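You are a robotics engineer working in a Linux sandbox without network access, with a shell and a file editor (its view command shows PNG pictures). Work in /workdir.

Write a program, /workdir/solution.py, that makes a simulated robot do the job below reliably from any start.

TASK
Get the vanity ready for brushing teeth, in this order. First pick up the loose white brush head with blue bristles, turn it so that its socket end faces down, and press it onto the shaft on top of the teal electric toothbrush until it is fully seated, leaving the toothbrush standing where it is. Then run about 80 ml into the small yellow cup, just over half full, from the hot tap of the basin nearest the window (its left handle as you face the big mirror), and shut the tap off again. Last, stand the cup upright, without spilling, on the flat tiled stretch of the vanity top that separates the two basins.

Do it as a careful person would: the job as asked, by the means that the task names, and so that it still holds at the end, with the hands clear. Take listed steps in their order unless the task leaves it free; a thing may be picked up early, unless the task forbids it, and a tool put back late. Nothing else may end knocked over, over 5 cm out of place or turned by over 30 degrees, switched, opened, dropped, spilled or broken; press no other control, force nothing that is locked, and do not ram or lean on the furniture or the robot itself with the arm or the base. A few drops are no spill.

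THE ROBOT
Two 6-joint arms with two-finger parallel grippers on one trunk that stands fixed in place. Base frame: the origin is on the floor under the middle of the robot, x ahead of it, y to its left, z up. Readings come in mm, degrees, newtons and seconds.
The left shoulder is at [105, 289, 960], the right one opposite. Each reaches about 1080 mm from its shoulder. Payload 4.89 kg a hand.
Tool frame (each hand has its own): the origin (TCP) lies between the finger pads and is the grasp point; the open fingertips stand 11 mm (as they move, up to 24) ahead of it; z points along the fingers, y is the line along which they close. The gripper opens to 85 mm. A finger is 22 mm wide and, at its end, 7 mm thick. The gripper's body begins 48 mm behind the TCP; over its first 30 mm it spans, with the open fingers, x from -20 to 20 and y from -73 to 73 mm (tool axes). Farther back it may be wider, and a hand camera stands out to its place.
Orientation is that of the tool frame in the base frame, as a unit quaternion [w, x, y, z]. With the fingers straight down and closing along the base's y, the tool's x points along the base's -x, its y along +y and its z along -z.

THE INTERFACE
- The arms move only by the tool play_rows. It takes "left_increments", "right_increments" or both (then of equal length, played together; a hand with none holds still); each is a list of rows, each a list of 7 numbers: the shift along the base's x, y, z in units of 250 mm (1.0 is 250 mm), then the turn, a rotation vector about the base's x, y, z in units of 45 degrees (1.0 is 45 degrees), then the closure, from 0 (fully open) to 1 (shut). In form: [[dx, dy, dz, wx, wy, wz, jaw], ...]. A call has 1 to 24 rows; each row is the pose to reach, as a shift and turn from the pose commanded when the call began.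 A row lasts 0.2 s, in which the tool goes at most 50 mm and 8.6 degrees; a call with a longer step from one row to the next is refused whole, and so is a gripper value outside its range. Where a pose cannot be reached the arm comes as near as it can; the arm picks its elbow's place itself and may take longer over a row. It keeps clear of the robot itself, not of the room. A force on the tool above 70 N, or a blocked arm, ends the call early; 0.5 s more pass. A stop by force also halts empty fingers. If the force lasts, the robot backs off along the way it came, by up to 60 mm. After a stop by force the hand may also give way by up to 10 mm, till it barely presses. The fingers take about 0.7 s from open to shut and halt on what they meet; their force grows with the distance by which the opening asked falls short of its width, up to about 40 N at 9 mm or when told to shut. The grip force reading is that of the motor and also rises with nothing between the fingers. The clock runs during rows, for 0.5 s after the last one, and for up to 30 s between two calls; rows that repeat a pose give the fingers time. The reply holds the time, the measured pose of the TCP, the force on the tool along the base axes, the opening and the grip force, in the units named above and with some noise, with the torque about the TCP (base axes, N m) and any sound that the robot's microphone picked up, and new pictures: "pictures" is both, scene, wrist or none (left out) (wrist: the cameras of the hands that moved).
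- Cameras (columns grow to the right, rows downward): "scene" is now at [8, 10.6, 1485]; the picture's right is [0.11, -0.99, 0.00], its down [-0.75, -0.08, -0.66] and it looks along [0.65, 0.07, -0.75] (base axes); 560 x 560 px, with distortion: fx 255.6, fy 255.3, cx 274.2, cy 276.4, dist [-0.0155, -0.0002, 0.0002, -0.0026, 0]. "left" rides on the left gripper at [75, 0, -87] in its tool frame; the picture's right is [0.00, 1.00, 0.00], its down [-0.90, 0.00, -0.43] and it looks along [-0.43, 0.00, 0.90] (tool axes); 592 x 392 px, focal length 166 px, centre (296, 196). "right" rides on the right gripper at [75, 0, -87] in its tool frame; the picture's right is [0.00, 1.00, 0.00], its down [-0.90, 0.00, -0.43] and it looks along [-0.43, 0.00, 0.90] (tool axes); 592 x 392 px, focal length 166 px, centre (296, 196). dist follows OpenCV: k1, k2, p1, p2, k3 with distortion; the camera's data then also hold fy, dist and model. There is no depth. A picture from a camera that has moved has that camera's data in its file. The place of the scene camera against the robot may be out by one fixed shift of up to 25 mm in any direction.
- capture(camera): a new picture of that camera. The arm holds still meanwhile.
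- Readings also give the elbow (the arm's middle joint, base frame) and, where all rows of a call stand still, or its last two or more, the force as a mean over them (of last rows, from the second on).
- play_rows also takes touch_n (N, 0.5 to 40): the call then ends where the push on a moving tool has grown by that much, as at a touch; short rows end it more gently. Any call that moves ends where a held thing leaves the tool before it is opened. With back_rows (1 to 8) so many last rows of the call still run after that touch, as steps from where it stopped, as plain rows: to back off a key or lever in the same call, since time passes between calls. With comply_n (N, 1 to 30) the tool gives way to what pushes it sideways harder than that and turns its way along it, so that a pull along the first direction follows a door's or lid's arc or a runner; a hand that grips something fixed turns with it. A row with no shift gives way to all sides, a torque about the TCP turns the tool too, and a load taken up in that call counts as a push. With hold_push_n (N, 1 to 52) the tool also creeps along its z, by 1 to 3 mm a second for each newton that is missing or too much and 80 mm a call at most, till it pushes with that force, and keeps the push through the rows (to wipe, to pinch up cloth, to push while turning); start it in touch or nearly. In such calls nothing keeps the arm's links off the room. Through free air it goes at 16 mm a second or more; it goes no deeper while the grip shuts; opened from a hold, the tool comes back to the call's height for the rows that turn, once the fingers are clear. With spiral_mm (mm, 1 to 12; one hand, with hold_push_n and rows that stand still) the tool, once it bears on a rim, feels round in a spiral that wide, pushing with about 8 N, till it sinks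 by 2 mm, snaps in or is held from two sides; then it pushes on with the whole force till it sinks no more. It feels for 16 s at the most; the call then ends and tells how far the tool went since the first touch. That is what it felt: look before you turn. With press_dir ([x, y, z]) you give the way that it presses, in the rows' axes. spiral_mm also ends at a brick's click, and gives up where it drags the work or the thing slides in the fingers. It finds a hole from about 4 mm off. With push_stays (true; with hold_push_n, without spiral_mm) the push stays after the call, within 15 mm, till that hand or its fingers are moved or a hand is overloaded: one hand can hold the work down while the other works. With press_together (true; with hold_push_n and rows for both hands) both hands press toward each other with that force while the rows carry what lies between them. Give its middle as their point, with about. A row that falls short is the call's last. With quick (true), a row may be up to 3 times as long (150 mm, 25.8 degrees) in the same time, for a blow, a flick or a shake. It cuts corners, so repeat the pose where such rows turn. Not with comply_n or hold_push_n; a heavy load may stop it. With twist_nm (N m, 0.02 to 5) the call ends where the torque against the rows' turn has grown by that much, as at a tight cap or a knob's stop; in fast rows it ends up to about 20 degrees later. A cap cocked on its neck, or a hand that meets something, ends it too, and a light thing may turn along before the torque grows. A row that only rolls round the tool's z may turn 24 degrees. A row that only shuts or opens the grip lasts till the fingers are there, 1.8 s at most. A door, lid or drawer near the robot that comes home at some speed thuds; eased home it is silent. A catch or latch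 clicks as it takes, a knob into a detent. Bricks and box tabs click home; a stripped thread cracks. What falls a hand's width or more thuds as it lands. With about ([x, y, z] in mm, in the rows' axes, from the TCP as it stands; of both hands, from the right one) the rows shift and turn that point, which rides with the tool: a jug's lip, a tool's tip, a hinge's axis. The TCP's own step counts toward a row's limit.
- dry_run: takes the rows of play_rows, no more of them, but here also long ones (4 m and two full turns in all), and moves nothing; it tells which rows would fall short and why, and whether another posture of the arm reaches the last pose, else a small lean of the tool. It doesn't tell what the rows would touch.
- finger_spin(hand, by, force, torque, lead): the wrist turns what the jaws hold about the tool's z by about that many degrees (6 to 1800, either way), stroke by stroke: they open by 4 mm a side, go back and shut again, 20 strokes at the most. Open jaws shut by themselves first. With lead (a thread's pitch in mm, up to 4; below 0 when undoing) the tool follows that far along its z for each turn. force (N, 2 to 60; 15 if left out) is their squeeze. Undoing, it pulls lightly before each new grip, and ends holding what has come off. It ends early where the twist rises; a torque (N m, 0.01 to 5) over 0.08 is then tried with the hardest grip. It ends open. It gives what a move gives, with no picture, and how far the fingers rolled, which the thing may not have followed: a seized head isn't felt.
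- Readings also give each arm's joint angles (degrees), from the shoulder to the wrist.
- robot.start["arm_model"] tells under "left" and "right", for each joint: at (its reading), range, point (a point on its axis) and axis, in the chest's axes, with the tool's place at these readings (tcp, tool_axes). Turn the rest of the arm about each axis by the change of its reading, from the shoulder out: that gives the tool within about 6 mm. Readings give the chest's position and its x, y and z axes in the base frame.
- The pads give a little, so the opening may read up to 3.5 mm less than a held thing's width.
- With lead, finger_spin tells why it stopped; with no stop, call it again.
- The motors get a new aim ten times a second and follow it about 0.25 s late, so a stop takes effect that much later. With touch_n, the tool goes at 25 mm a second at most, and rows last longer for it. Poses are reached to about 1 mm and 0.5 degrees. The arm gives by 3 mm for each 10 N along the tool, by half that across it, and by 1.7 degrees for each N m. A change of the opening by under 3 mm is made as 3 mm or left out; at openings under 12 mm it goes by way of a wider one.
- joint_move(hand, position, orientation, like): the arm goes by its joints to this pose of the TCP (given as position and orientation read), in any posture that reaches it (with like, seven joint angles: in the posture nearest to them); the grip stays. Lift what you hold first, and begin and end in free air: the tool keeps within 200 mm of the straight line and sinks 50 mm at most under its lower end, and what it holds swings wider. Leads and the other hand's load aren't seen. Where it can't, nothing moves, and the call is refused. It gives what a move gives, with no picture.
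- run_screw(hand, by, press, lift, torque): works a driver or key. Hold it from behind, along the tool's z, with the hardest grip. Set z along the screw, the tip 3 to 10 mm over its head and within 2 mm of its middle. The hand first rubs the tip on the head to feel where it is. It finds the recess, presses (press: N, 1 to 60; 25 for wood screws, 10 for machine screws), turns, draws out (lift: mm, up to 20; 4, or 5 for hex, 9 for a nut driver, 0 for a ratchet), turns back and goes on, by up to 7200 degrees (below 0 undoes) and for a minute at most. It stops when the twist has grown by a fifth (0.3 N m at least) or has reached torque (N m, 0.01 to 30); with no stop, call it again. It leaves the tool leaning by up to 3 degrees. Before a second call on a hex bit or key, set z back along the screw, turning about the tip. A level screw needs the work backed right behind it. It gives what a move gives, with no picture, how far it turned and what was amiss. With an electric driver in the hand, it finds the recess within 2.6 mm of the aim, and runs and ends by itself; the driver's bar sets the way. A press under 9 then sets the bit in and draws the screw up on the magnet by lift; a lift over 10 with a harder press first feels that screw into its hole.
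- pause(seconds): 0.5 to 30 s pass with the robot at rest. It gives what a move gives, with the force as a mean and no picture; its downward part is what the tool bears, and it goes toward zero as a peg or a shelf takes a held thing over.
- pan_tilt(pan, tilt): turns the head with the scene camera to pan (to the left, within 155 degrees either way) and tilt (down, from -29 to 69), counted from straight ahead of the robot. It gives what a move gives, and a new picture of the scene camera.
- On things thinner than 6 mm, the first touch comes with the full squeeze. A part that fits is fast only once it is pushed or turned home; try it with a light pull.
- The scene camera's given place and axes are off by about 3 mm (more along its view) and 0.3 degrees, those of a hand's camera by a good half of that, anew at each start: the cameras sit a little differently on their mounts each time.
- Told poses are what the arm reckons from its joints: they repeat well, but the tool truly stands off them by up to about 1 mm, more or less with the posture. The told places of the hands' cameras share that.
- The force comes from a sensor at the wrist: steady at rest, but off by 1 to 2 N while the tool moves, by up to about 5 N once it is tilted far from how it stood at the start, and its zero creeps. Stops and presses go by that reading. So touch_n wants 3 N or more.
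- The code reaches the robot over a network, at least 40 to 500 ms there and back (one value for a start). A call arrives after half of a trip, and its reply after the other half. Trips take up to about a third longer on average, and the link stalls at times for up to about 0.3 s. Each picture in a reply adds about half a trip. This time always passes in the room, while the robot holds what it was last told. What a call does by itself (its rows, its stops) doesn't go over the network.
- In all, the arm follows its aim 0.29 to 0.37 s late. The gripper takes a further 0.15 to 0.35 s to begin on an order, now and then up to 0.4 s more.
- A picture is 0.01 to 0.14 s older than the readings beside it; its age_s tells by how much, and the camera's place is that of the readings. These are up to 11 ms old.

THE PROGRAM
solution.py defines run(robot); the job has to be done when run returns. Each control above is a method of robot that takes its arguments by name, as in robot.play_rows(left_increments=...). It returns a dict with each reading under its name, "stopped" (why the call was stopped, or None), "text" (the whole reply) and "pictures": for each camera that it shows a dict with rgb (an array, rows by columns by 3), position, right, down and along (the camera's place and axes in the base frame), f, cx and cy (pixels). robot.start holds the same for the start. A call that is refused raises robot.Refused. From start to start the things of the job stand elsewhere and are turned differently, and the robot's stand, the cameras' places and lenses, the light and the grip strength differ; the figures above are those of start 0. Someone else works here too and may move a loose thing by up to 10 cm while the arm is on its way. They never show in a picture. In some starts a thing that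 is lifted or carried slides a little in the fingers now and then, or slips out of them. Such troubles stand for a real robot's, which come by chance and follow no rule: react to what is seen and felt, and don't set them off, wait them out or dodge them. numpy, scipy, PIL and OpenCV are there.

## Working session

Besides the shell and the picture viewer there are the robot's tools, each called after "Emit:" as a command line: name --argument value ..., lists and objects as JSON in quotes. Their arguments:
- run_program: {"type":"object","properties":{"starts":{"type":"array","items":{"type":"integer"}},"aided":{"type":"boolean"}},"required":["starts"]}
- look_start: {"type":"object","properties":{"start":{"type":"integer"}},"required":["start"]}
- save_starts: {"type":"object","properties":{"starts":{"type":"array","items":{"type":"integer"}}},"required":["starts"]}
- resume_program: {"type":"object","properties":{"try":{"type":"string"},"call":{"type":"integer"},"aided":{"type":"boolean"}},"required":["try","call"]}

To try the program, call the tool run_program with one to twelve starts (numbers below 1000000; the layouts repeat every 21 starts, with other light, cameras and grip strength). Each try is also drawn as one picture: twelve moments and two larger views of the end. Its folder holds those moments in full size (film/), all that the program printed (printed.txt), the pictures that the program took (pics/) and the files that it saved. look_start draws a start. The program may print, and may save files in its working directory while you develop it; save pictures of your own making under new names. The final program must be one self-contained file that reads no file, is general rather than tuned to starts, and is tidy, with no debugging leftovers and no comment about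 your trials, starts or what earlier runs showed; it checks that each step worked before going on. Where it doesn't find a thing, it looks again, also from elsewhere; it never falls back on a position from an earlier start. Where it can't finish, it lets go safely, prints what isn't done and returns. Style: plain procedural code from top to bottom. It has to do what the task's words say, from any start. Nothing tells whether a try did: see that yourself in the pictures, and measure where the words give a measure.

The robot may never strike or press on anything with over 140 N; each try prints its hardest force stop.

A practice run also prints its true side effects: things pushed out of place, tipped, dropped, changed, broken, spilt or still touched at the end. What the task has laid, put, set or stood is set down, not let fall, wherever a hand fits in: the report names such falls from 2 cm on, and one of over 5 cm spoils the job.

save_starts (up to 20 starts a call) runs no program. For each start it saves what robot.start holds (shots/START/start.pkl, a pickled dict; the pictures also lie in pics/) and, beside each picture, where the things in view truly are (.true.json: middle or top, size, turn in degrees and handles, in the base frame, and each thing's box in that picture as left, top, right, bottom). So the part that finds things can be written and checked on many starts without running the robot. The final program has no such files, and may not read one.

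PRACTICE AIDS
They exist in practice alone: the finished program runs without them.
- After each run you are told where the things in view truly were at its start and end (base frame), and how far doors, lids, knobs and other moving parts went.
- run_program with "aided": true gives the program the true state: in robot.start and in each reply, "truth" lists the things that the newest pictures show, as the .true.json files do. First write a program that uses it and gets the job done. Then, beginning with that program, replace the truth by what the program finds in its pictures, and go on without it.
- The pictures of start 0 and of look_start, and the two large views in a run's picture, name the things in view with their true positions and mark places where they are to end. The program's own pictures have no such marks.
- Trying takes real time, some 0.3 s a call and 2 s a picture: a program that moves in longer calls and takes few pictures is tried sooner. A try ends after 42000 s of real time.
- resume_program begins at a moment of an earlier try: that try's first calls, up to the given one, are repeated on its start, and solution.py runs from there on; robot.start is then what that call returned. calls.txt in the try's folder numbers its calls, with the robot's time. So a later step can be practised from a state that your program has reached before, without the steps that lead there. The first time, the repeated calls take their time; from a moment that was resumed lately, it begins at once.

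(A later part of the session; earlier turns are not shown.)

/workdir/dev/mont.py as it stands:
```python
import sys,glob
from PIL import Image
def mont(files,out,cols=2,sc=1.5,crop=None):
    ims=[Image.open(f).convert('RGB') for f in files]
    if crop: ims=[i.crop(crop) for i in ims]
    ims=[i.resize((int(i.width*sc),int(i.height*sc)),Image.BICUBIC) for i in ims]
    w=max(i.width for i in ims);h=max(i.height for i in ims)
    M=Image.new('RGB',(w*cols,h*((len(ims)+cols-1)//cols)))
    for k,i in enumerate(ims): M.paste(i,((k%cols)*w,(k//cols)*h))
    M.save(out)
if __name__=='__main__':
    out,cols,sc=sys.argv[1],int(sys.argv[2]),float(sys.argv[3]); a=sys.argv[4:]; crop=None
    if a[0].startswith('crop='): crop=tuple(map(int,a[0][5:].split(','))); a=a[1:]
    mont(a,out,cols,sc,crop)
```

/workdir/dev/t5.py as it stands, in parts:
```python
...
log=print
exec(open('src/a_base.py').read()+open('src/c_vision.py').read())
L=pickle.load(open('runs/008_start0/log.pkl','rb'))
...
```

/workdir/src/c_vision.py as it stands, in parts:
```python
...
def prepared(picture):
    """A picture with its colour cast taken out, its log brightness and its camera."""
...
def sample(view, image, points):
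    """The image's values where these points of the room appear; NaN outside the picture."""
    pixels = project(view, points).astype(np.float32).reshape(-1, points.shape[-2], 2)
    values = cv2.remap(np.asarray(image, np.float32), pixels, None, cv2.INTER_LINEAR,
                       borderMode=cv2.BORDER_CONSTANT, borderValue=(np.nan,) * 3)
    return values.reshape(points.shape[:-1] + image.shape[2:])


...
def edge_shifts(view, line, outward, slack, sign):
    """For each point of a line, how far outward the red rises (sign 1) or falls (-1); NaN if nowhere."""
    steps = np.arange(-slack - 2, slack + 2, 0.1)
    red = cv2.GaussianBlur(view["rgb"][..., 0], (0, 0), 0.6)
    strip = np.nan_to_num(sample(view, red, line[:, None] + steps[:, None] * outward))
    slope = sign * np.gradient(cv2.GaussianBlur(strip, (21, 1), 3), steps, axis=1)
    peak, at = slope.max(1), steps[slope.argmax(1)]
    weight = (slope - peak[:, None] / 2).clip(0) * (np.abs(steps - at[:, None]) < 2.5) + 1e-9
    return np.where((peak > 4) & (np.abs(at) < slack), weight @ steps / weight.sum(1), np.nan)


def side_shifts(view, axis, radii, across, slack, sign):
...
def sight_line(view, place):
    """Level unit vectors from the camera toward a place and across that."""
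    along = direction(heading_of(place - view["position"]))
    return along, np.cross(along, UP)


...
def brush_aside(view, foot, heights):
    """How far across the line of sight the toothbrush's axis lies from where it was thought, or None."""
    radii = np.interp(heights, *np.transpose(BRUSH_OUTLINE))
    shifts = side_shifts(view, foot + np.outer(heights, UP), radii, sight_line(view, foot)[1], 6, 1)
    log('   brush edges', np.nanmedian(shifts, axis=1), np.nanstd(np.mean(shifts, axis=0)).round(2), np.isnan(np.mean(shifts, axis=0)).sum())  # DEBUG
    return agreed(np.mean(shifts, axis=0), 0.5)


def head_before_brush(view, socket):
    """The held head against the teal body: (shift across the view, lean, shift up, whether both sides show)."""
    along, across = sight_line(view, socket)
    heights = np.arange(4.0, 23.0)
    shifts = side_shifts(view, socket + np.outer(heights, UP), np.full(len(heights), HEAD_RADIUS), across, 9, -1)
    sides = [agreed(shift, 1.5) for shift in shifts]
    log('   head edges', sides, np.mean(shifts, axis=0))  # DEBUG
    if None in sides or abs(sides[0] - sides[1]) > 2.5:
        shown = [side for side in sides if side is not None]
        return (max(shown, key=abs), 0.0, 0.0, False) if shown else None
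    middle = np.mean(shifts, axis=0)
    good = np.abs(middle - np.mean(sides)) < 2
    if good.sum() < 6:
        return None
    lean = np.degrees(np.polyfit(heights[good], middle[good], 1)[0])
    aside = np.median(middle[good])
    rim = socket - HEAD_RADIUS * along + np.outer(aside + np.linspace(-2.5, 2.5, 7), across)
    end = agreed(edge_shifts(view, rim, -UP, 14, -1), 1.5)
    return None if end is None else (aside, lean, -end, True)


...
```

```bash
cd /workdir && cat src/d_steps.py; cat build.py
```

```text
# ---------------------------------------------------------------- looking about

def look(hand="left"):
    """Takes a picture with a hand's camera, and notes where it shows the toothbrush and the cup."""
    view = prepared(state["robot"].capture(camera=hand)["pictures"][hand])
    view["position"] -= state[hand]["camera_aside"] * measured(hand)[1][:, 1]
    view["found"] = {}
    if "vanity" in world:
        view["found"] = {"brush": see_brush(view), "cup": None if state["load_name"] == "cup" else see_cup(view)}
        world.update({name: place for name, place in view["found"].items() if place is not None})
    return view


def park_right_hand():
    travel("right", pose_at(RIGHT_REST), FULL_OPENING)


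def survey_vanity():
    """Finds the vanity and what stands on it, and centres the left camera by its fingers."""
    move("right", at_height(pose_of("right"), RIGHT_REST[2]))
    move("right", pose_at(RIGHT_REST))
    for place in FIRST_LOOKS:
        move("left", pose_at(place), opening=FULL_OPENING)
        views = [look()]
        frame = see_vanity(views[0])
        if frame is not None:
            break
    else:
        raise Trouble("the basin was not found")
    world["vanity"] = frame
    asides = [fingers_aside(views[0], "left")]
    for place, heading, pitch in STRETCH_LOOKS[:2]:
        move("left", vanity_pose(place, heading, pitch))
        views.append(look())
        asides.append(fingers_aside(views[-1], "left"))
    log('fingers', asides)  # DEBUG
    state["left"]["camera_aside"] = np.median([aside for aside in asides if aside is not None] or [0.0])
    world["clutter"] = see_clutter(views)


def search(name, see, hand="left"):
    """Looks for a thing from one place after another."""
    looks = [vanity_pose(*spot) for spot in STRETCH_LOOKS]
    last = world.get(name)
    if last is not None:
        looks[:2] = sorted(looks[:2], key=lambda pose: abs(pose[0] - last[0] + 20))
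    for pose in looks:
        if clearance(hand, [pose], FULL_OPENING) > 0:
            travel(hand, pose, FULL_OPENING)
            found = see(look(hand))
            if found is not None:
                world[name] = found
                return found
    raise Trouble("the %s was not found" % name)


# ---------------------------------------------------------------- holding

def take_hold(name, opening, least, most, balls):
    set_fingers(opening)
    log('   grip', name, width(), state['reply']['left_finger_force'])  # DEBUG
    if not least < width() < most:
        raise Trouble("the fingers did not close on the " + name)
    state.update(load_name=name, load=balls, load_width=width())


def holds(name):
    if state["load_name"] and abs(width() - state["load_width"]) > 5:
        state.update(load_name=None, load=None)
    return state["load_name"] == name


def let_go(opening):
    state.update(load_name=None, load=None)
    set_fingers(opening)


def persist(step, tries=5):
    """Does a step, and after trouble draws the left hand clear and does it again."""
    for left in reversed(range(tries)):
        try:
            return step()
        except Trouble as trouble:
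            if not left:
                raise
            print("Trying again:", trouble)
            draw_clear()


def draw_clear():
    holds(None)
    if state["load_name"] is None:
        set_fingers(min(FULL_OPENING, width() + 30))
        move("left", backed_off(pose_of("left"), 40), step=10)
    move("left", shifted(pose_of("left"), 30 * UP), step=10, touch=10)


# ---------------------------------------------------------------- the brush head

def head_grasp(lie, pitch):
    """The pose at which the shut fingertips would just meet the top, astride the lying head."""
    grip = np.r_[lie[:2], TOP + HEAD_RADIUS] + HEAD_GRIP * direction(lie[2])
    lean = np.radians(abs(pitch))
    reach = 24 - (HEAD_RADIUS - 11 * np.sin(lean)) / np.cos(lean)
    return pose_placing([0, 0, reach], grip, (lie[2] + 180) % 360 - 180, pitch)


def pick_head():
    """Takes the head off the top, and notes its socket in the tool frame and the pitch that stands it up."""
    lie = search("head", see_head)
    for _ in range(4):
        pitch = roomiest((-15, -20, -10, -26, -5), lambda pitch: clearance(
            "left", [shifted(head_grasp(lie, pitch), z * UP) for z in (100, 50, 0)], 40.0), 6.0)
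        travel("left", shifted(head_grasp(lie, pitch), 100 * UP), 40.0)
        for height in (100, 35):
            move("left", shifted(head_grasp(lie, pitch), height * UP), step=20)
            before, lie = lie, see_head(look())
            if lie is None:
                raise Trouble("the head is no longer where it was")
            if np.linalg.norm((lie - before) * [1, 1, 0]) > 12:
                break
        else:
            break
    grasp = head_grasp(lie, pitch)
    move("left", shifted(grasp, 22 * UP), step=10, opening=32.0)
    if not move("left", shifted(grasp, -5 * UP), step=2.5, touch=4) or pose_of("left")[2] > grasp[2] + 5:
        raise Trouble("the fingers did not meet the top beside the head")
    log('   touched', pose_of('left')[2] - grasp[2], measured('left')[0][2] - grasp[2])  # DEBUG
    move("left", shifted(pose_of("left"), 1.2 * UP))
    position, axes = measured("left")
    socket = (np.r_[lie[:2], TOP + HEAD_RADIUS] - shifted(grasp, UP)[:3]) @ axes * [1, 0, 1]
    along = direction(lie[2]) @ axes
    take_hold("head", 0.0, 10.5, 16.5, np.array([[*(socket + t * along), 9] for t in range(7, 70, 14)]))
    state.update(socket=socket, upright=90 + pitch)
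    move("left", shifted(pose_of("left"), 25 * UP), step=5)
    if not holds("head"):
        raise Trouble("the head did not come along")


def holding_head(place, heading):
    return pose_placing(state["socket"], place, heading, state["upright"])


def socket_place():
    position, axes = measured("left")
    return position + axes @ state["socket"]


def stations(foot, heading, watch):
    """The watching right hand's pose, and where the socket is shown to it before the toothbrush."""
    camera = foot - 240 * direction(watch) + 255 * UP
    return pose_placing(CAMERA_MOUNT, camera, watch, 50), foot - 38 * direction(watch) + 127 * UP


def plan_fitting(foot):
    """The headings of the holding and the watching hand."""
    def gap_of(headings):
        watcher, shown = stations(foot, *headings)
        tip = np.r_[foot[:2], SHAFT_TIP]
        poses = [holding_head(place, headings[0]) for place in (shown + 60 * UP, shown, tip, tip - 20 * UP)]
        return min(clearance("left", poses + [backed_off(poses[-1], 60)], 14.0, None, "brush", watcher),
                   clearance("right", [watcher], 0.0, other_pose=poses[1]))

    yaw = world["vanity"][2]
    options = [(yaw + heading, yaw + heading + apart) for apart in (90, 105, 75)
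               for heading in (-45, -55, -35, -65, -25, -75, -15, -5)]
    return roomiest(options, gap_of, 15.0)


def sight_socket(foot, heading, watch):
    """Shows the held head to the right camera, sets the socket's place right and gives the toothbrush's."""
    guesses = [5, -10, 15, -20]
    for _ in range(9):
        shown = stations(foot, heading, watch)[1]
        move("left", holding_head(shown, heading), step=15, touch=None)
        view = look("right")
        aside = brush_aside(view, foot, np.arange(60.0, 125.0))
        if aside is None:
            raise Trouble("the toothbrush is no longer where it was")
        across = sight_line(view, foot)[1]
        foot = foot + aside * across
        seen = head_before_brush(view, socket_place())
        log('   sight', round(aside, 2), seen)  # DEBUG
        if seen is None and not guesses:
            break
        shift, lean, rise, whole = seen or (guesses.pop(0), 0.0, 0.0, False)
        ahead = direction(heading)
        state["socket"] = state["socket"] + (ahead * shift / (ahead @ across) + rise * UP) @ measured("left")[1]
        if abs(lean) > 3:
            state["upright"] += lean / (ahead @ across)
        elif whole and abs((socket_place() - foot) @ across) < 1.5 and abs(rise) < 4:
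            return foot, sight_line(view, foot)[0]
    raise Trouble("the head does not show before the toothbrush")


def slip_on(foot, heading):
    """Lowers the socket over the shaft, feeling round the aim if it meets the rim."""
    ring = [direction(heading + angle) for angle in (0, 180, 90, -90, 45, -135, 135, -45)]
    for offset in [0 * UP] + [1.3 * way for way in ring]:
        move("left", shifted(pose_of("left"), (SHAFT_TIP + 6 - socket_place()[2]) * UP), step=5)
        steer(state["socket"], foot + offset)
        touched = move("left", shifted(pose_of("left"), -14 * UP), step=1.5, touch=3.5)
        log('   poke', offset, touched, socket_place() - foot - (SHAFT_TIP - TOP) * UP, state['reply']['left_force'])  # DEBUG
        if not touched or socket_place()[2] < SHAFT_TIP - 5:
            return
    raise Trouble("the socket did not find the shaft")


def push_home(most_force, most_travel):
    """Presses down step by step, then eases off. Tells whether the head snapped home."""
    rest, snapped = state["reply"]["left_force"][2], False
    for _ in range(int(most_travel / 2.5)):
        move("left", shifted(pose_of("left"), -2.5 * UP))
        force = state["reply"]["left_force"][2] - rest
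        log('   push', measured('left')[0][2], state['reply']['left_force'], [l for l in state['reply']['text'].split('\n') if 'heard' in l])  # DEBUG
        if snapped or force > most_force:
            break
        snapped = "snap" in state["reply"]["text"]
    snapped = snapped or "snap" in state["reply"]["text"]
    move("left", at_height(pose_of("left"), measured("left")[0][2]), step=5)
    return snapped


def press_from_above(foot, heading):
    """Presses the head that sits on the shaft home with the side of the shut fingers."""
    seated = SHAFT_TIP - SHAFT_LENGTH + HEAD_LENGTH
    side = np.array([11.0, 0.0, 6.0])
    over = pose_placing(side, [*foot[:2], seated + 25], heading, 80)
    travel("left", backed_off(over, 50), 0.0)
    move("left", over, step=15)
    steer(side, foot)
    if not move("left", shifted(pose_of("left"), -32 * UP), step=2, touch=4):
        raise Trouble("the head is not on the shaft")
    log('   top at', pose_of('left')[2] - over[2] + 25)  # DEBUG
    snapped = push_home(52, 40)
    proud = pose_of("left")[2] - over[2] + 25
    log('   proud', proud)  # DEBUG
    move("left", over, step=8)
    move("left", backed_off(over, 60), step=20)
    if not snapped and proud > 1:
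        raise Trouble("the head does not go home")


def fit_head():
    if world.get("brush") is None:
        search("brush", see_brush)
    if not state["head_on"] and not holds("head"):
        pick_head()
    for _ in range(4):
        foot = world["brush"]
        heading, watch = plan_fitting(foot)
        travel("right", stations(foot, heading, watch)[0], 0.0)
        seen = look("right")["found"]["brush"]
        if seen is None:
            seen = search_with_right_hand()
        if np.linalg.norm(seen - foot) < 12:
            break
    foot, snapped = world["brush"], False
    if not state["head_on"]:
        travel("left", holding_head(stations(foot, heading, watch)[1] + 60 * UP, heading))
        foot, sight = sight_socket(foot, heading, watch)
        move("left", shifted(pose_of("left"), (SHAFT_TIP + 8 - socket_place()[2]) * UP), step=15)
        move("left", holding_head([*foot[:2], SHAFT_TIP + 8], heading), step=15)
        view = look()
        aside = brush_aside(view, foot, np.arange(110.0, 146.0))
        if aside is None:
            raise Trouble("the toothbrush is no longer where it was")
        foot = foot + sight * aside / (sight @ sight_line(view, foot)[1])
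        log('   holder', aside, foot, state['socket'], state['upright'])  # DEBUG
        slip_on(foot, heading)
        state["head_on"], world["brush_top"] = True, SHAFT_TIP + HEAD_LENGTH - 8
        snapped = push_home(34, 28)
        let_go(45.0)
        move("left", backed_off(pose_of("left"), 60), step=15)
    if not snapped:
        press_from_above(foot, heading)
    if look("right")["found"]["brush"] is None:
        raise Trouble("the toothbrush is not seen standing")
    park_right_hand()


def search_with_right_hand():
    """Finds the toothbrush again while the left hand is full."""
    for y, heading in ((-560, 30), (-620, 0), (-480, 60)):
        pose = vanity_pose([-100, y, 1270], heading, 20)
        if clearance("right", [pose], FULL_OPENING) > 10:
            travel("right", pose, FULL_OPENING)
            seen = look("right")["found"]["brush"]
            if seen is not None:
                return seen
    raise Trouble("the toothbrush was not found")


# ---------------------------------------------------------------- the tap

def lever_grasp(angle):
    grip = np.r_[HOT_PIVOT, LEVER_Z + 5] + turn(UP, angle) @ [-2.0, 45.0, 0.0]
    return vanity_pose(grip, angle, 20, 90)


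def read_lever():
    """Looks at the faucet; with the tap shut, that also sets the vanity's frame right."""
    for place in FAUCET_LOOKS:
        travel("left", vanity_pose(place, 0, 20), FULL_OPENING)
        view = look()
        if not state["tap_open"]:
            frame = see_faucet(view)
            if frame is None:
                continue
            world["vanity"] = frame
        angle = see_lever(view)
        if angle is not None:
            return angle
    raise Trouble("the hot lever was not found")


def turn_lever(start, goal):
    def aloft(angle, back, up):
        return shifted(lever_grasp(angle), up * UP - back * direction(world["vanity"][2]))

    travel("left", aloft(start, 40, 120), 60.0)
    move("left", aloft(start, 15, 45))
    move("left", lever_grasp(start), step=12)
    set_fingers(34.0)
    gripped = 35 < width() < 46
    log('   lever grip', width(), state['reply']['left_force'])  # DEBUG
    if gripped:
        state["tap_open"] = True
        play("left", [lever_grasp(angle) for angle in np.linspace(start, goal, 2 + int(abs(goal - start) / 3))[1:]])
        log('   turned', state['reply']['left_force'], state['reply']['left_moment'])  # DEBUG
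    set_fingers(60.0)
    move("left", aloft(goal if gripped else start, 15, 45), step=20)
    move("left", aloft(goal if gripped else start, 50, 130))


def open_tap():
    for _ in range(5):
        angle = read_lever()
        if state["tap_open"] and abs(angle - state["trickle"]) < 2.5:
            return
        turn_lever(angle if state["tap_open"] else 0.0, state["trickle"] + 1)
    raise Trouble("the hot tap does not open")


def shut_tap():
    angle = read_lever()
    for _ in range(4):
        turn_lever(angle, -3.0)
        angle = read_lever()
        if angle < 2.5:
            state["tap_open"] = False
            return
    raise Trouble("the hot tap does not shut")


# ---------------------------------------------------------------- the cup

def cup_grasp(foot, heading):
    return pose_at(foot + CUP_HEIGHT * UP, heading, CUP_PITCH)


def cup_balls():
    down = -UP @ tool_axes(cup_grasp(np.zeros(3), 0))
    return np.array([[*(16 * down), 34], [*(46 * down), 27]])


def room_at_cup(foot, heading):
    """The gap round the open hand at a cup that stands here, and on its way to and from it."""
    grasp = cup_grasp(foot, heading)
    return min(clearance("left", [backed_off(grasp, back) for back in (90, 45, 0)], FULL_OPENING, None, "cup"),
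               clearance("left", [shifted(grasp, z * UP) for z in (0, 30)], 66.0, cup_balls(), "cup"))


def cup_headings():
    return world["vanity"][2] + np.array([-20, -35, -5, -50, 10, -65, -80, 25, -95, 40, -110, 55, 70])


def pick_cup(foot):
    for _ in range(4):
        heading = roomiest(cup_headings(), lambda heading: room_at_cup(foot, heading))
        travel("left", backed_off(cup_grasp(foot, heading), 90), FULL_OPENING)
        for back in (90, 35):
            move("left", backed_off(cup_grasp(foot, heading), back), step=20)
            before, foot = foot, look()["found"]["cup"]
            if foot is None:
                foot = search("cup", see_cup)
                break
            if np.linalg.norm(foot - before) > 12:
                break
        else:
            break
    else:
        raise Trouble("the cup does not stay in one place")
    move("left", backed_off(cup_grasp(foot, heading), 30))
    if move("left", cup_grasp(foot, heading), step=4, touch=5):
        raise Trouble("a finger met the cup")
    take_hold("cup", 50.0, 60, 69, cup_balls())
    world["cup"] = None
    move("left", shifted(pose_of("left"), 12 * UP), step=4)


def stand_cup(places):
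    """Sets the held cup down on the first of these places that has room, and makes sure that it stands."""
    options = [(from_vanity([*place, TOP]), heading) for place in places for heading in cup_headings()]
    foot, heading = roomiest(options, lambda option: room_at_cup(*option))
    grasp = cup_grasp(foot, heading)
    travel("left", shifted(grasp, 15 * UP), step=22)
    if not move("left", shifted(grasp, -15 * UP), step=2.5, touch=4):
        raise Trouble("the cup did not meet the top")
    log('   set down', pose_of('left')[2] - grasp[2])  # DEBUG
    let_go(FULL_OPENING)
    move("left", backed_off(pose_of("left"), 30), step=8)
    move("left", backed_off(grasp, 90), step=25)
    world["cup"] = foot
    seen = look()["found"]["cup"]
    if seen is None or np.linalg.norm(seen - foot) > 20:
        raise Trouble("the cup is not seen standing where it was set down")


def clock():
    return state["reply"]["time"]


def catch_water():
    """Holds the cup in the stream till it has the wanted amount."""
    under = vanity_pose([SPOUT_PROFILE[0][0] - 16, SPOUT_Y, 940], 0, CUP_PITCH)
    beside = vanity_pose([SPOUT_PROFILE[0][0] - 66, SPOUT_Y, 940], 0, CUP_PITCH)
    travel("left", at_height(beside, TOP + CUP_HEIGHT + 55), step=25)
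    move("left", beside, step=20)
    volume, spent = water_in_cup(look()), 0.0
    while volume is None:
        if spent > 90:
            raise Trouble("no water comes into the cup")
        move("left", under, step=15)
        began = clock() - 0.6
        wait(1.0)
        empty = state["reply"]["left_mean force"][2]
        log('   under', state['reply']['left_mean force'], measured('left')[0] - under[:3])  # DEBUG
        while clock() - began < 45 and water_in_cup(look()) is None:
            wait(0.7)
            log('   t', round(clock() - began, 1), round(empty - state['reply']['left_mean force'][2], 2))  # DEBUG
            if empty - state["reply"]["left_mean force"][2] > 0.55:
                break
        move("left", beside, step=15)
        spent += clock() - began - 0.7
        wait(1.0)
        volume = water_in_cup(look())
    flow = volume / spent if spent else 8.0
    for _ in range(8):
        log('volume', round(volume, 1), 'flow', round(flow, 2))  # DEBUG
        if volume > WANTED_ML - 3.5:
            break
        rows = int(np.clip(((WANTED_ML - volume) / flow * 0.9 - 0.5) / 0.2, 0, 16))
        play("left", between(beside, under, 13) + [under] * rows + between(under, beside, 13))
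        wait(1.0)
        volume = water_in_cup(look()) or volume
    move("left", at_height(beside, TOP + CUP_HEIGHT + 55), step=15)
    if abs(volume - WANTED_ML) > 15:
        raise Trouble("the cup holds about %.0f ml" % volume)
    print("The cup holds about %.0f ml." % volume)


def fill_cup():
    if not holds("cup"):
        pick_cup(world["cup"] if world.get("cup") is not None else search("cup", see_cup))
    catch_water()
    stand_cup(PARKING_PLACES)


def place_cup():
    if not holds("cup"):
        pick_cup(world["cup"] if world.get("cup") is not None else search("cup", see_cup))
    stand_cup(GOAL_PLACES)


# ---------------------------------------------------------------- the job

def run(robot):
    begin(robot)
    undone = ["fitting the brush head", "filling the cup", "standing the cup between the basins"]
    try:
        survey_vanity()
        persist(fit_head)
        undone.pop(0)
        search("cup", see_cup)
        persist(open_tap)
        persist(fill_cup)
        persist(shut_tap)
        undone.pop(0)
        persist(place_cup)
        undone.pop(0)
        travel("left", vanity_pose(*STRETCH_LOOKS[0]))
    except (Trouble, robot.Refused) as trouble:
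        print("Stopped:", trouble)
    print("Not done: " + ", ".join(undone) if undone else "Done.")
import sys,re
s=''.join(open(f'/workdir/src/{n}.py').read() for n in ('a_base','b_move','c_vision','d_steps'))
if len(sys.argv)>1 and sys.argv[1]=='final':
    s=''.join(l for l in s.splitlines(True) if '# DEBUG' not in l)
else:
    s+='''

np.set_printoptions(precision=1, suppress=True, linewidth=200)
def log(*a):
    with open('debug.txt', 'a') as f: print(state['reply']['time'], *a, file=f)
'''
    for extra in sys.argv[1:]: s+=open(extra).read()
open('/workdir/solution.py','w').write(s)
compile(s,'solution.py','exec')
```

```bash
cd /workdir && cat runs/015_start1/debug.txt | grep -v "steer\|room"; cat runs/015_start1/printed.txt; ls runs/015_start0/pics runs/015_start1/pics
```

```text
6.1 vanity [711.6 622.3  -0. ] 0.66 [np.float64(0.24)]
10.5    teal [566.4 117. ] 0.9
10.5    yellow [829.7 276.3] 0.9
12.1    yellow [833.1 279. ] 0.86
12.1 fingers [np.float64(0.0669303407940994), np.float64(-0.9736095269204136), np.float64(-0.24757221066267818)]
13.8    teal [566.4 117.7] 0.91
13.8    yellow [830.5 277.6] 0.91
13.8 head [574.1 292.5  -0.3] 0.93 65 -10 0.35
13.8 head [536.9 476.5 161.2] 0.53 65 0 -0.35
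16.8    teal [571.  159.5] 0.72
16.8 head [578.4 291.8  -0.9] 0.98 63 -10 0.54
18.6 head [578.8 291.9  -1.1] 0.99 63 -10 0.36
23.4 stop left stopped in row 11 (left hand): the force on the tool changed by as much as was asked; the commanded pose now lies on the row's line, as far along as t [628.7 290.9 938.1] [0.0, -0.2, -0.2]
23.4    touched -0.8272727272727707 -0.9292293270654
26.5    grip head 14.1 33.6
31.3    teal [576.3 115. ] 0.93
31.3    yellow [843.2 278.6] 0.89
38.5    teal [576.8 115.7] 0.71
38.5    yellow [840.  276.2] 0.88
38.5    brush edges [1.7 0.3] 0.56 24
38.5    head edges [np.float64(3.0114412959797443), np.float64(-6.512814731842339)] [-1.1 -1.1 -1.2 -1.4 -1.5 -1.6 -1.8 -2.1 -2.1 -2.1 -2.  -2.   nan  nan  nan  nan  nan  nan  nan]
38.5    sight 1.1 (np.float64(-6.512814731842339), 0.0, 0.0, False)
39.6    teal [576.3 115.6] 0.77
39.6    yellow [842.2 277.7] 0.71
39.6    brush edges [ 0.5 -0.9] 0.89 24
39.6    head edges [None, np.float64(-0.40546182460288405)] [nan nan nan nan nan nan nan nan nan nan nan nan 4.3 4.2 4.  3.8 3.8 3.9 3.9]
39.6    sight -0.22 (np.float64(-0.40546182460288405), 0.0, 0.0, False)
40.6    teal [576.2 115.5] 0.78
40.6    yellow [842.1 277.6] 0.72
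40.6    brush edges [ 0.7 -0.7] 0.63 24
40.6    head edges [None, np.float64(-0.16217967858326798)] [nan nan nan nan nan nan nan nan nan nan nan nan 4.4 4.3 4.3 4.3 4.3 nan nan]
40.6    sight -0.06 (np.float64(-0.16217967858326798), 0.0, 0.0, False)
41.7    teal [576.6 115.8] 0.76
41.7    yellow [843.1 278.1] 0.72
41.7    brush edges [ 0.8 -0.6] 0.72 25
41.7    head edges [None, np.float64(-0.037287825467907376)] [nan nan nan nan nan nan nan nan nan nan nan nan nan nan nan nan nan nan nan]
41.7    sight 0.05 (np.float64(-0.037287825467907376), 0.0, 0.0, False)
42.7    teal [576.6 115.9] 0.75
42.7    yellow [842.3 277. ] 0.71
42.7    brush edges [ 0.7 -0.7] 0.43 25
42.7    head edges [None, np.float64(0.061725840795577094)] [nan nan nan nan nan nan nan nan nan nan nan nan nan nan nan nan nan nan nan]
42.7    sight 0.0 (np.float64(0.061725840795577094), 0.0, 0.0, False)
43.7    teal [576.6 115.7] 0.76
43.7    yellow [842.1 277.6] 0.73
43.7    brush edges [ 0.7 -0.7] 0.49 25
43.7    head edges [None, np.float64(0.12579262122047943)] [nan nan nan nan nan nan nan nan nan nan nan nan nan nan nan nan nan nan nan]
43.7    sight -0.02 (np.float64(0.12579262122047943), 0.0, 0.0, False)
44.8    teal [575.7 115. ] 0.76
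44.8    yellow [842.1 277.6] 0.72
44.8    brush edges [ 0.7 -0.7] 0.43 25
44.8    head edges [np.float64(9.282901067040703), np.float64(-0.20053997642212154)] [nan nan nan nan nan nan nan nan nan 4.5 nan nan 4.4 4.3 4.3 4.2 4.2 nan nan]
44.8    sight 0.02 (np.float64(9.282901067040703), 0.0, 0.0, False)
45.8    teal [575.4 114.7] 0.71
45.8    yellow [840.8 276.9] 0.88
45.8    brush edges [ 0.6 -0.6] 0.38 8
45.8    head edges [np.float64(0.3775891181162234), np.float64(0.16735515158830544)] [-4.  -4.1 -4.1 -4.2  0.4  0.3  0.3  0.4  0.3  0.3  0.4  0.4  0.4  0.4  0.4  0.2 -0.  -0.2 -0.3]
45.8    sight 0.21 (np.float64(0.34940904159224934), np.float64(-2.067017799691279), np.float64(0.03606695443838999), True)
46.9    teal [576.5 115.7] 0.7
46.9    yellow [840.8 277. ] 0.87
46.9    brush edges [ 0.5 -0.8] 0.36 0
46.9    head edges [np.float64(0.29962464191129407), np.float64(0.2683343688804111)] [ 1.   1.   1.   1.   0.9  0.7  0.6  0.4  0.3  0.2  0.1  0.  -0.1 -0.2 -0.2 -0.3 -0.3 -0.4 -0.4]
46.9    sight 0.03 (np.float64(0.17688868109579642), np.float64(-5.235333209575572), np.float64(0.032693185000124726), True)
49.8    teal [575.7 113.4] 0.85
49.8    yellow [838.9 275.8] 0.87
52.4    teal [577.1 116.1] 0.7
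52.4    yellow [839.1 275.8] 0.88
52.4    brush edges [ 1.1 -0. ] 0.54 0
52.4    head edges [np.float64(1.5850287008399122), np.float64(2.121027372771382)] [1.8 1.8 1.8 1.8 1.8 1.8 1.8 1.9 1.9 1.9 1.9 1.9 1.9 1.9 1.9 1.9 1.9 1.9 1.8]
52.4    sight 0.97 (np.float64(1.8611413677858388), np.float64(0.3496252915042834), np.float64(0.35051358259841486), True)
55.2    teal [621.5  62.4] 0.64
55.2    yellow [844.7 265.6] 0.69
55.2    brush edges [1.7 1.2] 0.05 0
55.2    holder 1.4371922369401036 [575.3 111.7 913. ] [41.4  0.  36.8] 69.76039675704797
62.3 stop left stopped in row 10 (left hand): the force on the tool changed by as much as was asked; the commanded pose now lies on the row's line, as far along as t [ 560.6  126.  1124.9] [-1.3, 1.1, -0.2]
62.3    poke [0. 0. 0.] True [-0.5  0.  -5.7] [-1.3, 1.1, -0.2]
63.2    push 1124.8 [-1.6, 1.1, 5.0] []
64.0    push 1123.6 [-1.8, 1.2, 7.9] []
64.8    push 1120.1 [-1.4, 0.4, 5.9] []
65.7    push 1119.1 [-2.0, 0.0, 9.9] []
66.5    push 1117.9 [-2.3, 1.5, 14.5] []
67.3    push 1117.5 [-2.7, 0.1, 18.5] []
68.2    push 1113.6 [-2.7, 1.2, 14.7] ['heard: snap']
69.0    push 1112.9 [-1.8, 0.0, 20.1] []
74.0    teal [576.7 114.2] 0.88
74.0    yellow [839.3 276.2] 0.89
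80.5    yellow [832.7 278.6] 0.88
80.5    yellow [832.7 278.6] 0.88
84.5    yellow [831.1 284.6] 0.82
84.5 faucet [709.9 615.5] 0.61
84.5 lever -1.5 0.81
93.7    lever grip 39.6 [6.8, 3.2, 0.5]
95.1    turned [11.3, 1.2, 0.1] [-0.02, -0.11, 0.01]
104.5    yellow [830.7 284.5] 0.86
104.5 lever 8.5 0.82
108.2    yellow [832.6 280.9] 0.98
109.5    yellow [796.3 241.6] 0.98
111.6    yellow [795.6 240.7] 0.98
113.0    yellow [795.6 240.4] 0.98
118.7    grip cup 65.1 33.6
126.6    cup in hand [ 1.3  0.5 -1.7] 0.97 35.5 [70 81 84 82 81 77 73 69 68 68 71 72 74 79 79 80 80]
129.7    under [0.28, 0.37, -0.36] [0.4 0.6 0. ]
129.7    cup in hand [ 1.5  0.1 -1.7] 0.97 35.5 [63 72 75 74 71 71 66 65 63 68 70 70 73 77 78 80 83]
131.2    t 3.6 0.13
131.2    cup in hand [ 1.6  0.2 -1.7] 0.97 35.5 [66 77 75 72 70 69 63 60 60 61 63 68 73 77 77 79 81]
132.6    t 5.0 0.19
132.6    cup in hand [ 1.4  0.2 -1.5] 0.98 35.5 [63 76 76 75 74 71 64 59 61 62 65 67 73 77 77 79 79]
134.0    t 6.4 0.33
134.0    cup in hand [ 1.5  0.1 -1.6] 0.98 35.5 [57 69 77 78 76 75 69 65 65 65 62 67 73 77 78 80 82]
135.4    t 7.8 0.43
135.4    cup in hand [ 1.3  0.1 -1.2] 0.98 35.75 [76 73 75 78 76 74 69 59 61 59 62 70 73 77 79 80 83]
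137.0    t 9.4 0.51
137.0    cup in hand [ 1.3  0.1 -1.1] 0.97 35.75 [16 41 76 79 76 71 64 60 60 60 65 72 76 81 82 83 83]
137.0    level 38.25
140.1    cup in hand [ 0.5  0.  -0.8] 0.97 35.75 [18  5 21 75 80 76 73 67 67 69 70 72 74 79 79 79 79]
140.1    level 40.5
140.1 volume 69.1 flow 6.71
144.9    cup in hand [ 0.4  0.  -0.9] 0.97 35.75 [19  5  4  4 29 73 71 67 67 68 68 71 75 78 79 78 79]
144.9    level 44.25
144.9 volume 77.8 flow 6.71
155.8 stop left stopped in row 8 (left hand): the force on the tool changed by as much as was asked; the commanded pose now lies on the row's line, as far along as th [888.5 383.9 984. ] [-0.5, -0.5, 0.9]
155.8    set down 1.0
160.9    yellow [888.8 384.1] 0.97
163.2    yellow [885.  387.9] 0.96
163.2 lever 9.0 0.86
171.7    lever grip 40.5 [4.2, 1.7, 1.7]
173.3    turned [-0.4, 2.1, 1.5] [-0.39, -0.15, 0.61]
181.4    yellow [886.4 385.9] 0.96
181.4 lever -1.5 0.69
184.6    yellow [889.  385.4] 0.97
186.0    yellow [889.  385.4] 0.98
191.7    grip cup 61.6 33.7
197.2 stop left stopped in row 8 (left hand): the force on the tool changed by as much as was asked; the commanded pose now lies on the row's line, as far along as th [859.8 235.4 983.5] [0.3, 0.9, 0.7]
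197.2    set down 0.5
202.2    yellow [860.3 235.7] 0.96
Trying again: the head does not show before the toothbrush
The cup holds about 78 ml.
Done.
runs/015_start0/pics:
000_left.json
000_left.png
000_right.json
000_right.png
000_scene.json
000_scene.png
005_left.json
005_left.png
008_left.json
008_left.png
010_left.json
010_left.png
012_left.json
012_left.png
016_left.json
016_left.png
018_left.json
018_left.png
028_right.json
028_right.png
032_right.json
032_right.png
034_right.json
034_right.png
038_left.json
038_left.png
130_right.json
130_right.png
133_right.json
133_right.png
136_left.json
136_left.png
166_right.json
166_right.png
170_left.json
170_left.png
172_left.json
172_left.png
184_left.json
184_left.png
187_left.json
187_left.png
189_left.json
189_left.png
197_left.json
197_left.png
201_left.json
201_left.png
203_left.json
203_left.png
205_left.json
205_left.png
207_left.json
207_left.png
209_left.json
209_left.png
211_left.json
211_left.png
216_left.json
216_left.png
224_left.json
224_left.png
226_left.json
226_left.png
237_left.json
237_left.png
241_left.json
241_left.png
243_left.json
243_left.png
254_left.json
254_left.png

runs/015_start1/pics:
000_left.json
000_left.png
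000_right.json
000_right.png
000_scene.json
000_scene.png
005_left.json
005_left.png
007_left.json
007_left.png
010_left.json
010_left.png
012_left.json
012_left.png
015_left.json
015_left.png
018_left.json
018_left.png
027_right.json
027_right.png
031_right.json
031_right.png
033_right.json
033_right.png
035_right.json
035_right.png
037_right.json
037_right.png
040_right.json
040_right.png
042_right.json
042_right.png
044_right.json
044_right.png
046_right.json
046_right.png
048_right.json
048_right.png
052_right.json
052_right.png
055_right.json
055_right.png
059_left.json
059_left.png
080_right.json
080_right.png
084_left.json
084_left.png
087_left.json
087_left.png
100_left.json
100_left.png
104_left.json
104_left.png
106_left.json
106_left.png
109_left.json
109_left.png
112_left.json
112_left.png
121_left.json
121_left.png
124_left.json
124_left.png
126_left.json
126_left.png
128_left.json
128_left.png
131_left.json
131_left.png
133_left.json
133_left.png
135_left.json
135_left.png
138_left.json
138_left.png
142_left.json
142_left.png
152_left.json
152_left.png
154_left.json
154_left.png
166_left.json
166_left.png
169_left.json
169_left.png
171_left.json
171_left.png
183_left.json
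183_left.png
```

View /workdir/runs/015_start0/film.png

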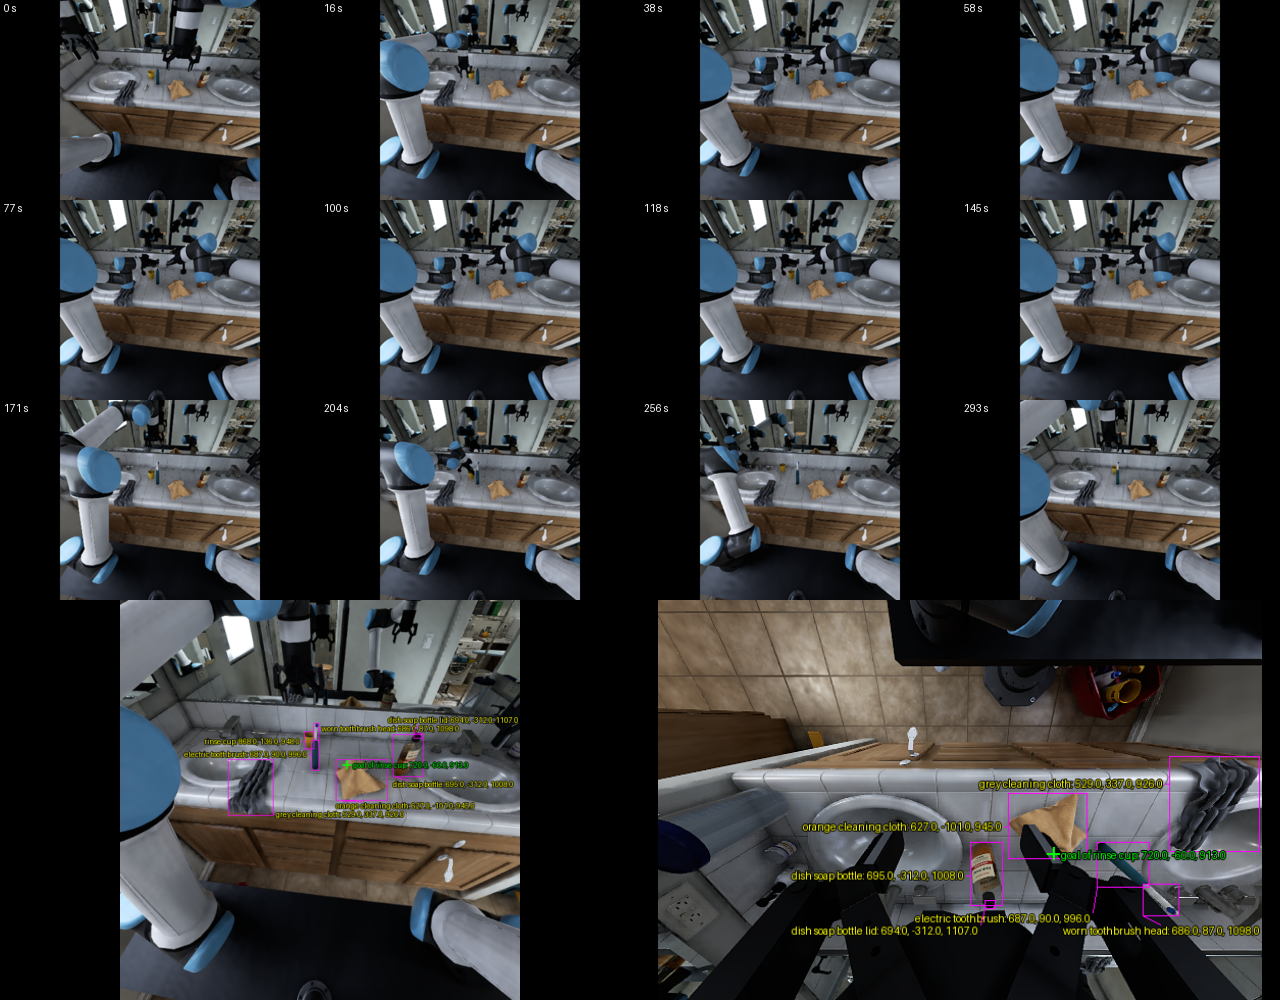

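```bash
cd /workdir && P=runs/015_start1/pics && python dev/mont.py /tmp/m.png 3 3 crop=220,40,370,220 $P/031_right.png $P/033_right.png $P/044_right.png $P/046_right.png $P/048_right.png $P/055_right.png
```

```text
(no output)
```

View /tmp/m.png

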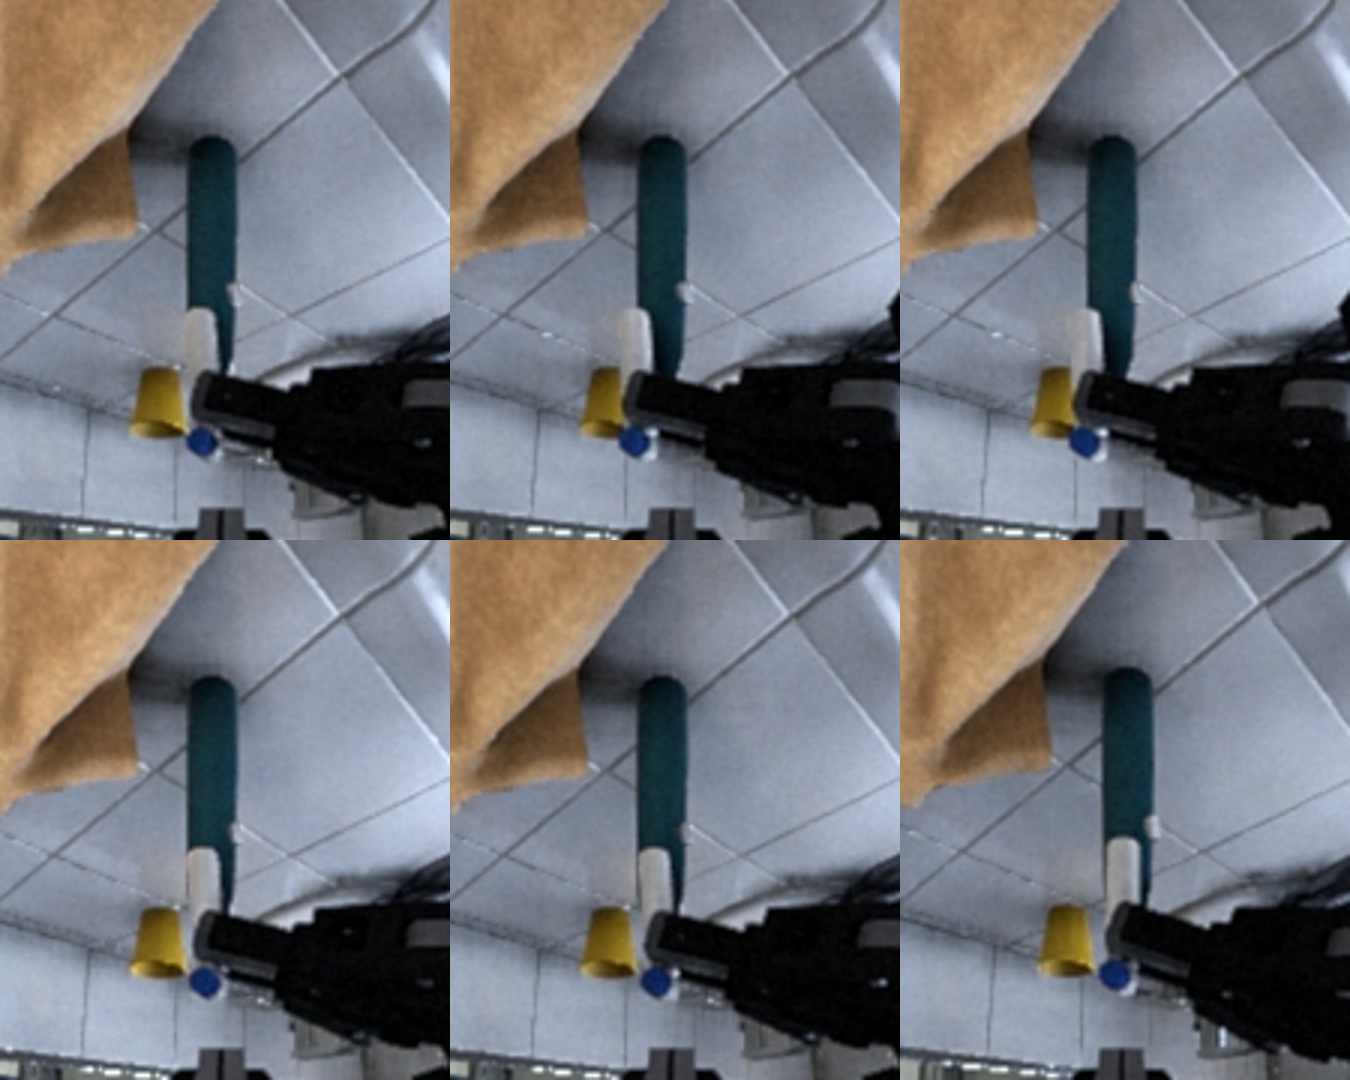

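```bash
cd /workdir && python - <<'EOF'
import re
p='src/c_vision.py'; s=open(p).read()
s=s.replace('''    """For each point of a line, how far outward the red rises (sign 1) or falls (-1); NaN if nowhere."""''','''    """For each point of a line, how far outward a dark thing ends (sign 1) or begins (-1); NaN if nowhere."""''')
s=s.replace('''    peak, at = slope.max(1), steps[slope.argmax(1)]
    weight = (slope - peak[:, None] / 2).clip(0) * (np.abs(steps - at[:, None]) < 2.5) + 1e-9
    return np.where((peak > 4) & (np.abs(at) < slack), weight @ steps / weight.sum(1), np.nan)
''','''    peak, at = slope.max(1), steps[slope.argmax(1)]
    weight = (slope - peak[:, None] / 2).clip(0) * (np.abs(steps - at[:, None]) < 2.5) + 1e-9
    bright, dark = (sample(view, red, line + np.outer(at + side * sign, outward)) + 10 for side in (2, -2))
    return np.where((bright > 1.6 * dark) & (np.abs(at) < slack), weight @ steps / weight.sum(1), np.nan)
''')
open(p,'w').write(s)
EOF
python build.py; cat dev/data.py | head -40; cat > dev/t2.py <<'EOF'
import sys,json,numpy as np
sys.path.insert(0,'/workdir')
from PIL import Image
import solution as S
S.log=lambda *a: print(*a)
def load(p):
    d=json.load(open(p+'.json')); d['rgb']=np.array(Image.open(p+'.png').convert('RGB')); return S.prepared(d)
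if __name__=='__main__':
    foot=np.array([577.0,114.2,913])
    for n in (31,33,44,46,48,55):
        v=load('runs/015_start1/pics/%03d_right'%n)
        a=S.brush_aside(v,foot,np.arange(60.,125.))
        print(n,a,S.head_before_brush(v,foot-38*S.sight_line(v,foot)[0]+127*S.UP))
EOF
python dev/t2.py
```

```text
import pickle,glob,numpy as np,re
def runs(n='014'):
    out={}
    for d in sorted(glob.glob(f'/workdir/runs/{n}_start*'),key=lambda s:int(s.split('start')[-1])):
        L=pickle.load(open(d+'/log.pkl','rb')); T={}
        for _,_,_,_,t in L:
            for x in t or []: T[x['name']]=x
        g=T['grey cleaning cloth']['centre']
        P={}
        for nm,c,p,r,t in L:
            P[nm]={k:(np.array(v,float) if isinstance(v,list) else v) for k,v in p.items()}
        out[int(d.split('start')[-1])]=dict(pics=P,T=T,d=np.array([round((g[0]-529)/50)*50,round((g[1]-337)/50)*50,0.]))
    return out
   brush edges [ 0.7 -0.7] 0.69 25
   head edges [np.float64(3.9916994723751404), None] [nan nan nan nan nan nan nan nan nan nan nan nan nan nan nan nan nan nan nan]
31 0.018850629435615846 (np.float64(3.9916994723751404), 0.0, 0.0, False)
   brush edges [ 0.6 -0.8] 0.88 24
   head edges [None, None] [nan nan nan nan nan nan nan nan nan nan nan nan nan nan nan nan nan nan nan]
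33 -0.1702613772633296 None
   brush edges [ 0.5 -0.8] 0.43 26
   head edges [None, None] [nan nan nan nan nan nan nan nan nan nan nan nan nan nan nan nan nan nan nan]
44 -0.15188020682981557 None
   brush edges [ 0.5 -0.8] 0.43 24
   head edges [np.float64(2.5345543588534127), None] [nan nan nan nan nan nan nan nan nan nan nan nan nan nan nan nan nan nan nan]
46 -0.15830968431215553 (np.float64(2.5345543588534127), 0.0, 0.0, False)
   brush edges [ 0.5 -0.8] 0.4 23
   head edges [np.float64(2.04936632068717), None] [nan nan nan nan nan nan nan nan nan nan nan nan nan nan nan nan nan nan nan]
48 -0.10338141453022942 (np.float64(2.04936632068717), 0.0, 0.0, False)
   brush edges [ 0.6 -0.5] 0.62 23
   head edges [np.float64(1.4154192493704947), None] [nan nan nan nan nan nan nan nan nan nan nan nan nan nan nan nan nan nan nan]
55 -0.09743735497510672 (np.float64(1.4154192493704947), 0.0, 0.0, False)
```

```bash
cd /workdir && sed -i 's/for side in (2, -2))/for side in (1.5, -1.5))/; s/bright > 1.6 \* dark/bright > 1.5 * dark/; s/np.full(len(heights), HEAD_RADIUS), across, 9, -1)/np.full(len(heights), HEAD_RADIUS), across, 14, -1)/' src/c_vision.py && python build.py && cat >> dev/t2.py <<'EOF'
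    foot=np.array([689.7,92.6,913])
    for n in (32,34,133):
        v=load('runs/015_start0/pics/%03d_right'%n)
        a=S.brush_aside(v,foot,np.arange(60.,125.))
        print(n,a,S.head_before_brush(v,foot-38*S.sight_line(v,foot)[0]+127*S.UP))
EOF
python dev/t2.py
```

```text
   brush edges [ 0.7 -0.7] 0.69 25
   head edges [np.float64(3.991699453996313), None] [nan nan nan nan nan nan nan nan nan nan nan nan nan nan nan nan nan nan nan]
31 0.018850629435615846 (np.float64(3.991699453996313), 0.0, 0.0, False)
   brush edges [ 0.6 -0.8] 0.89 25
   head edges [np.float64(10.996573456971829), None] [nan nan nan nan nan nan nan nan nan nan nan nan nan nan nan nan nan nan nan]
33 -0.1702613772633296 (np.float64(10.996573456971829), 0.0, 0.0, False)
   brush edges [ 0.5 -0.8] 0.43 26
   head edges [np.float64(10.792119912747339), None] [nan nan nan nan nan nan nan nan nan nan nan nan nan nan nan nan nan nan nan]
44 -0.15188020682981557 (np.float64(10.792119912747339), 0.0, 0.0, False)
   brush edges [ 0.5 -0.8] 0.43 24
   head edges [np.float64(2.5345543193174493), None] [nan nan nan nan nan nan nan nan nan nan nan nan nan nan nan nan nan nan nan]
46 -0.15830968431215553 (np.float64(2.5345543193174493), 0.0, 0.0, False)
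   brush edges [ 0.5 -0.8] 0.4 23
   head edges [np.float64(2.049366348962772), None] [nan nan nan nan nan nan nan nan nan nan nan nan nan nan nan nan nan nan nan]
48 -0.10338141453022942 (np.float64(2.049366348962772), 0.0, 0.0, False)
   brush edges [ 0.6 -0.5] 0.63 24
   head edges [np.float64(1.4154192184040633), None] [nan nan nan nan nan nan nan nan nan nan nan nan nan nan nan nan nan nan nan]
55 -0.10921481098857463 (np.float64(1.4154192184040633), 0.0, 0.0, False)
   brush edges [ 0.6 -0.2] 0.18 26
   head edges [None, np.float64(-2.0989052490836095)] [-2.2  nan  nan  nan  nan  nan  nan  nan  nan  nan  nan  nan  nan  nan -2.2 -2.2 -2.2 -2.2 -2.2]
32 0.1972751820356441 (np.float64(-2.0989052490836095), 0.0, 0.0, False)
   brush edges [ 0.6 -0.2] 0.15 0
   head edges [np.float64(0.13947297581136134), np.float64(0.3181113212349695)] [0.2 0.2 0.2 0.2 0.2 0.2 0.2 0.2 0.2 0.2 0.2 0.3 0.3 0.3 0.3 0.3 0.2 0.2 0.2]
34 0.21908810426213368 (np.float64(0.22209988741811962), np.float64(0.13565025600910768), np.float64(-0.8653821868869385), True)
   brush edges [0.7 0. ] 0.14 9
   head edges [np.float64(1.6705607304944519), np.float64(1.748198865101411)] [1.7 1.7 1.7 1.7 1.7 1.7 1.7 1.7 1.7 1.7 1.7 1.7 1.7 1.7 1.7 1.7 1.7 1.6 1.6]
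133 0.4043022607100356 (np.float64(1.726225607028029), np.float64(-0.3412708075751186), np.float64(-0.1368105337402101), True)
```

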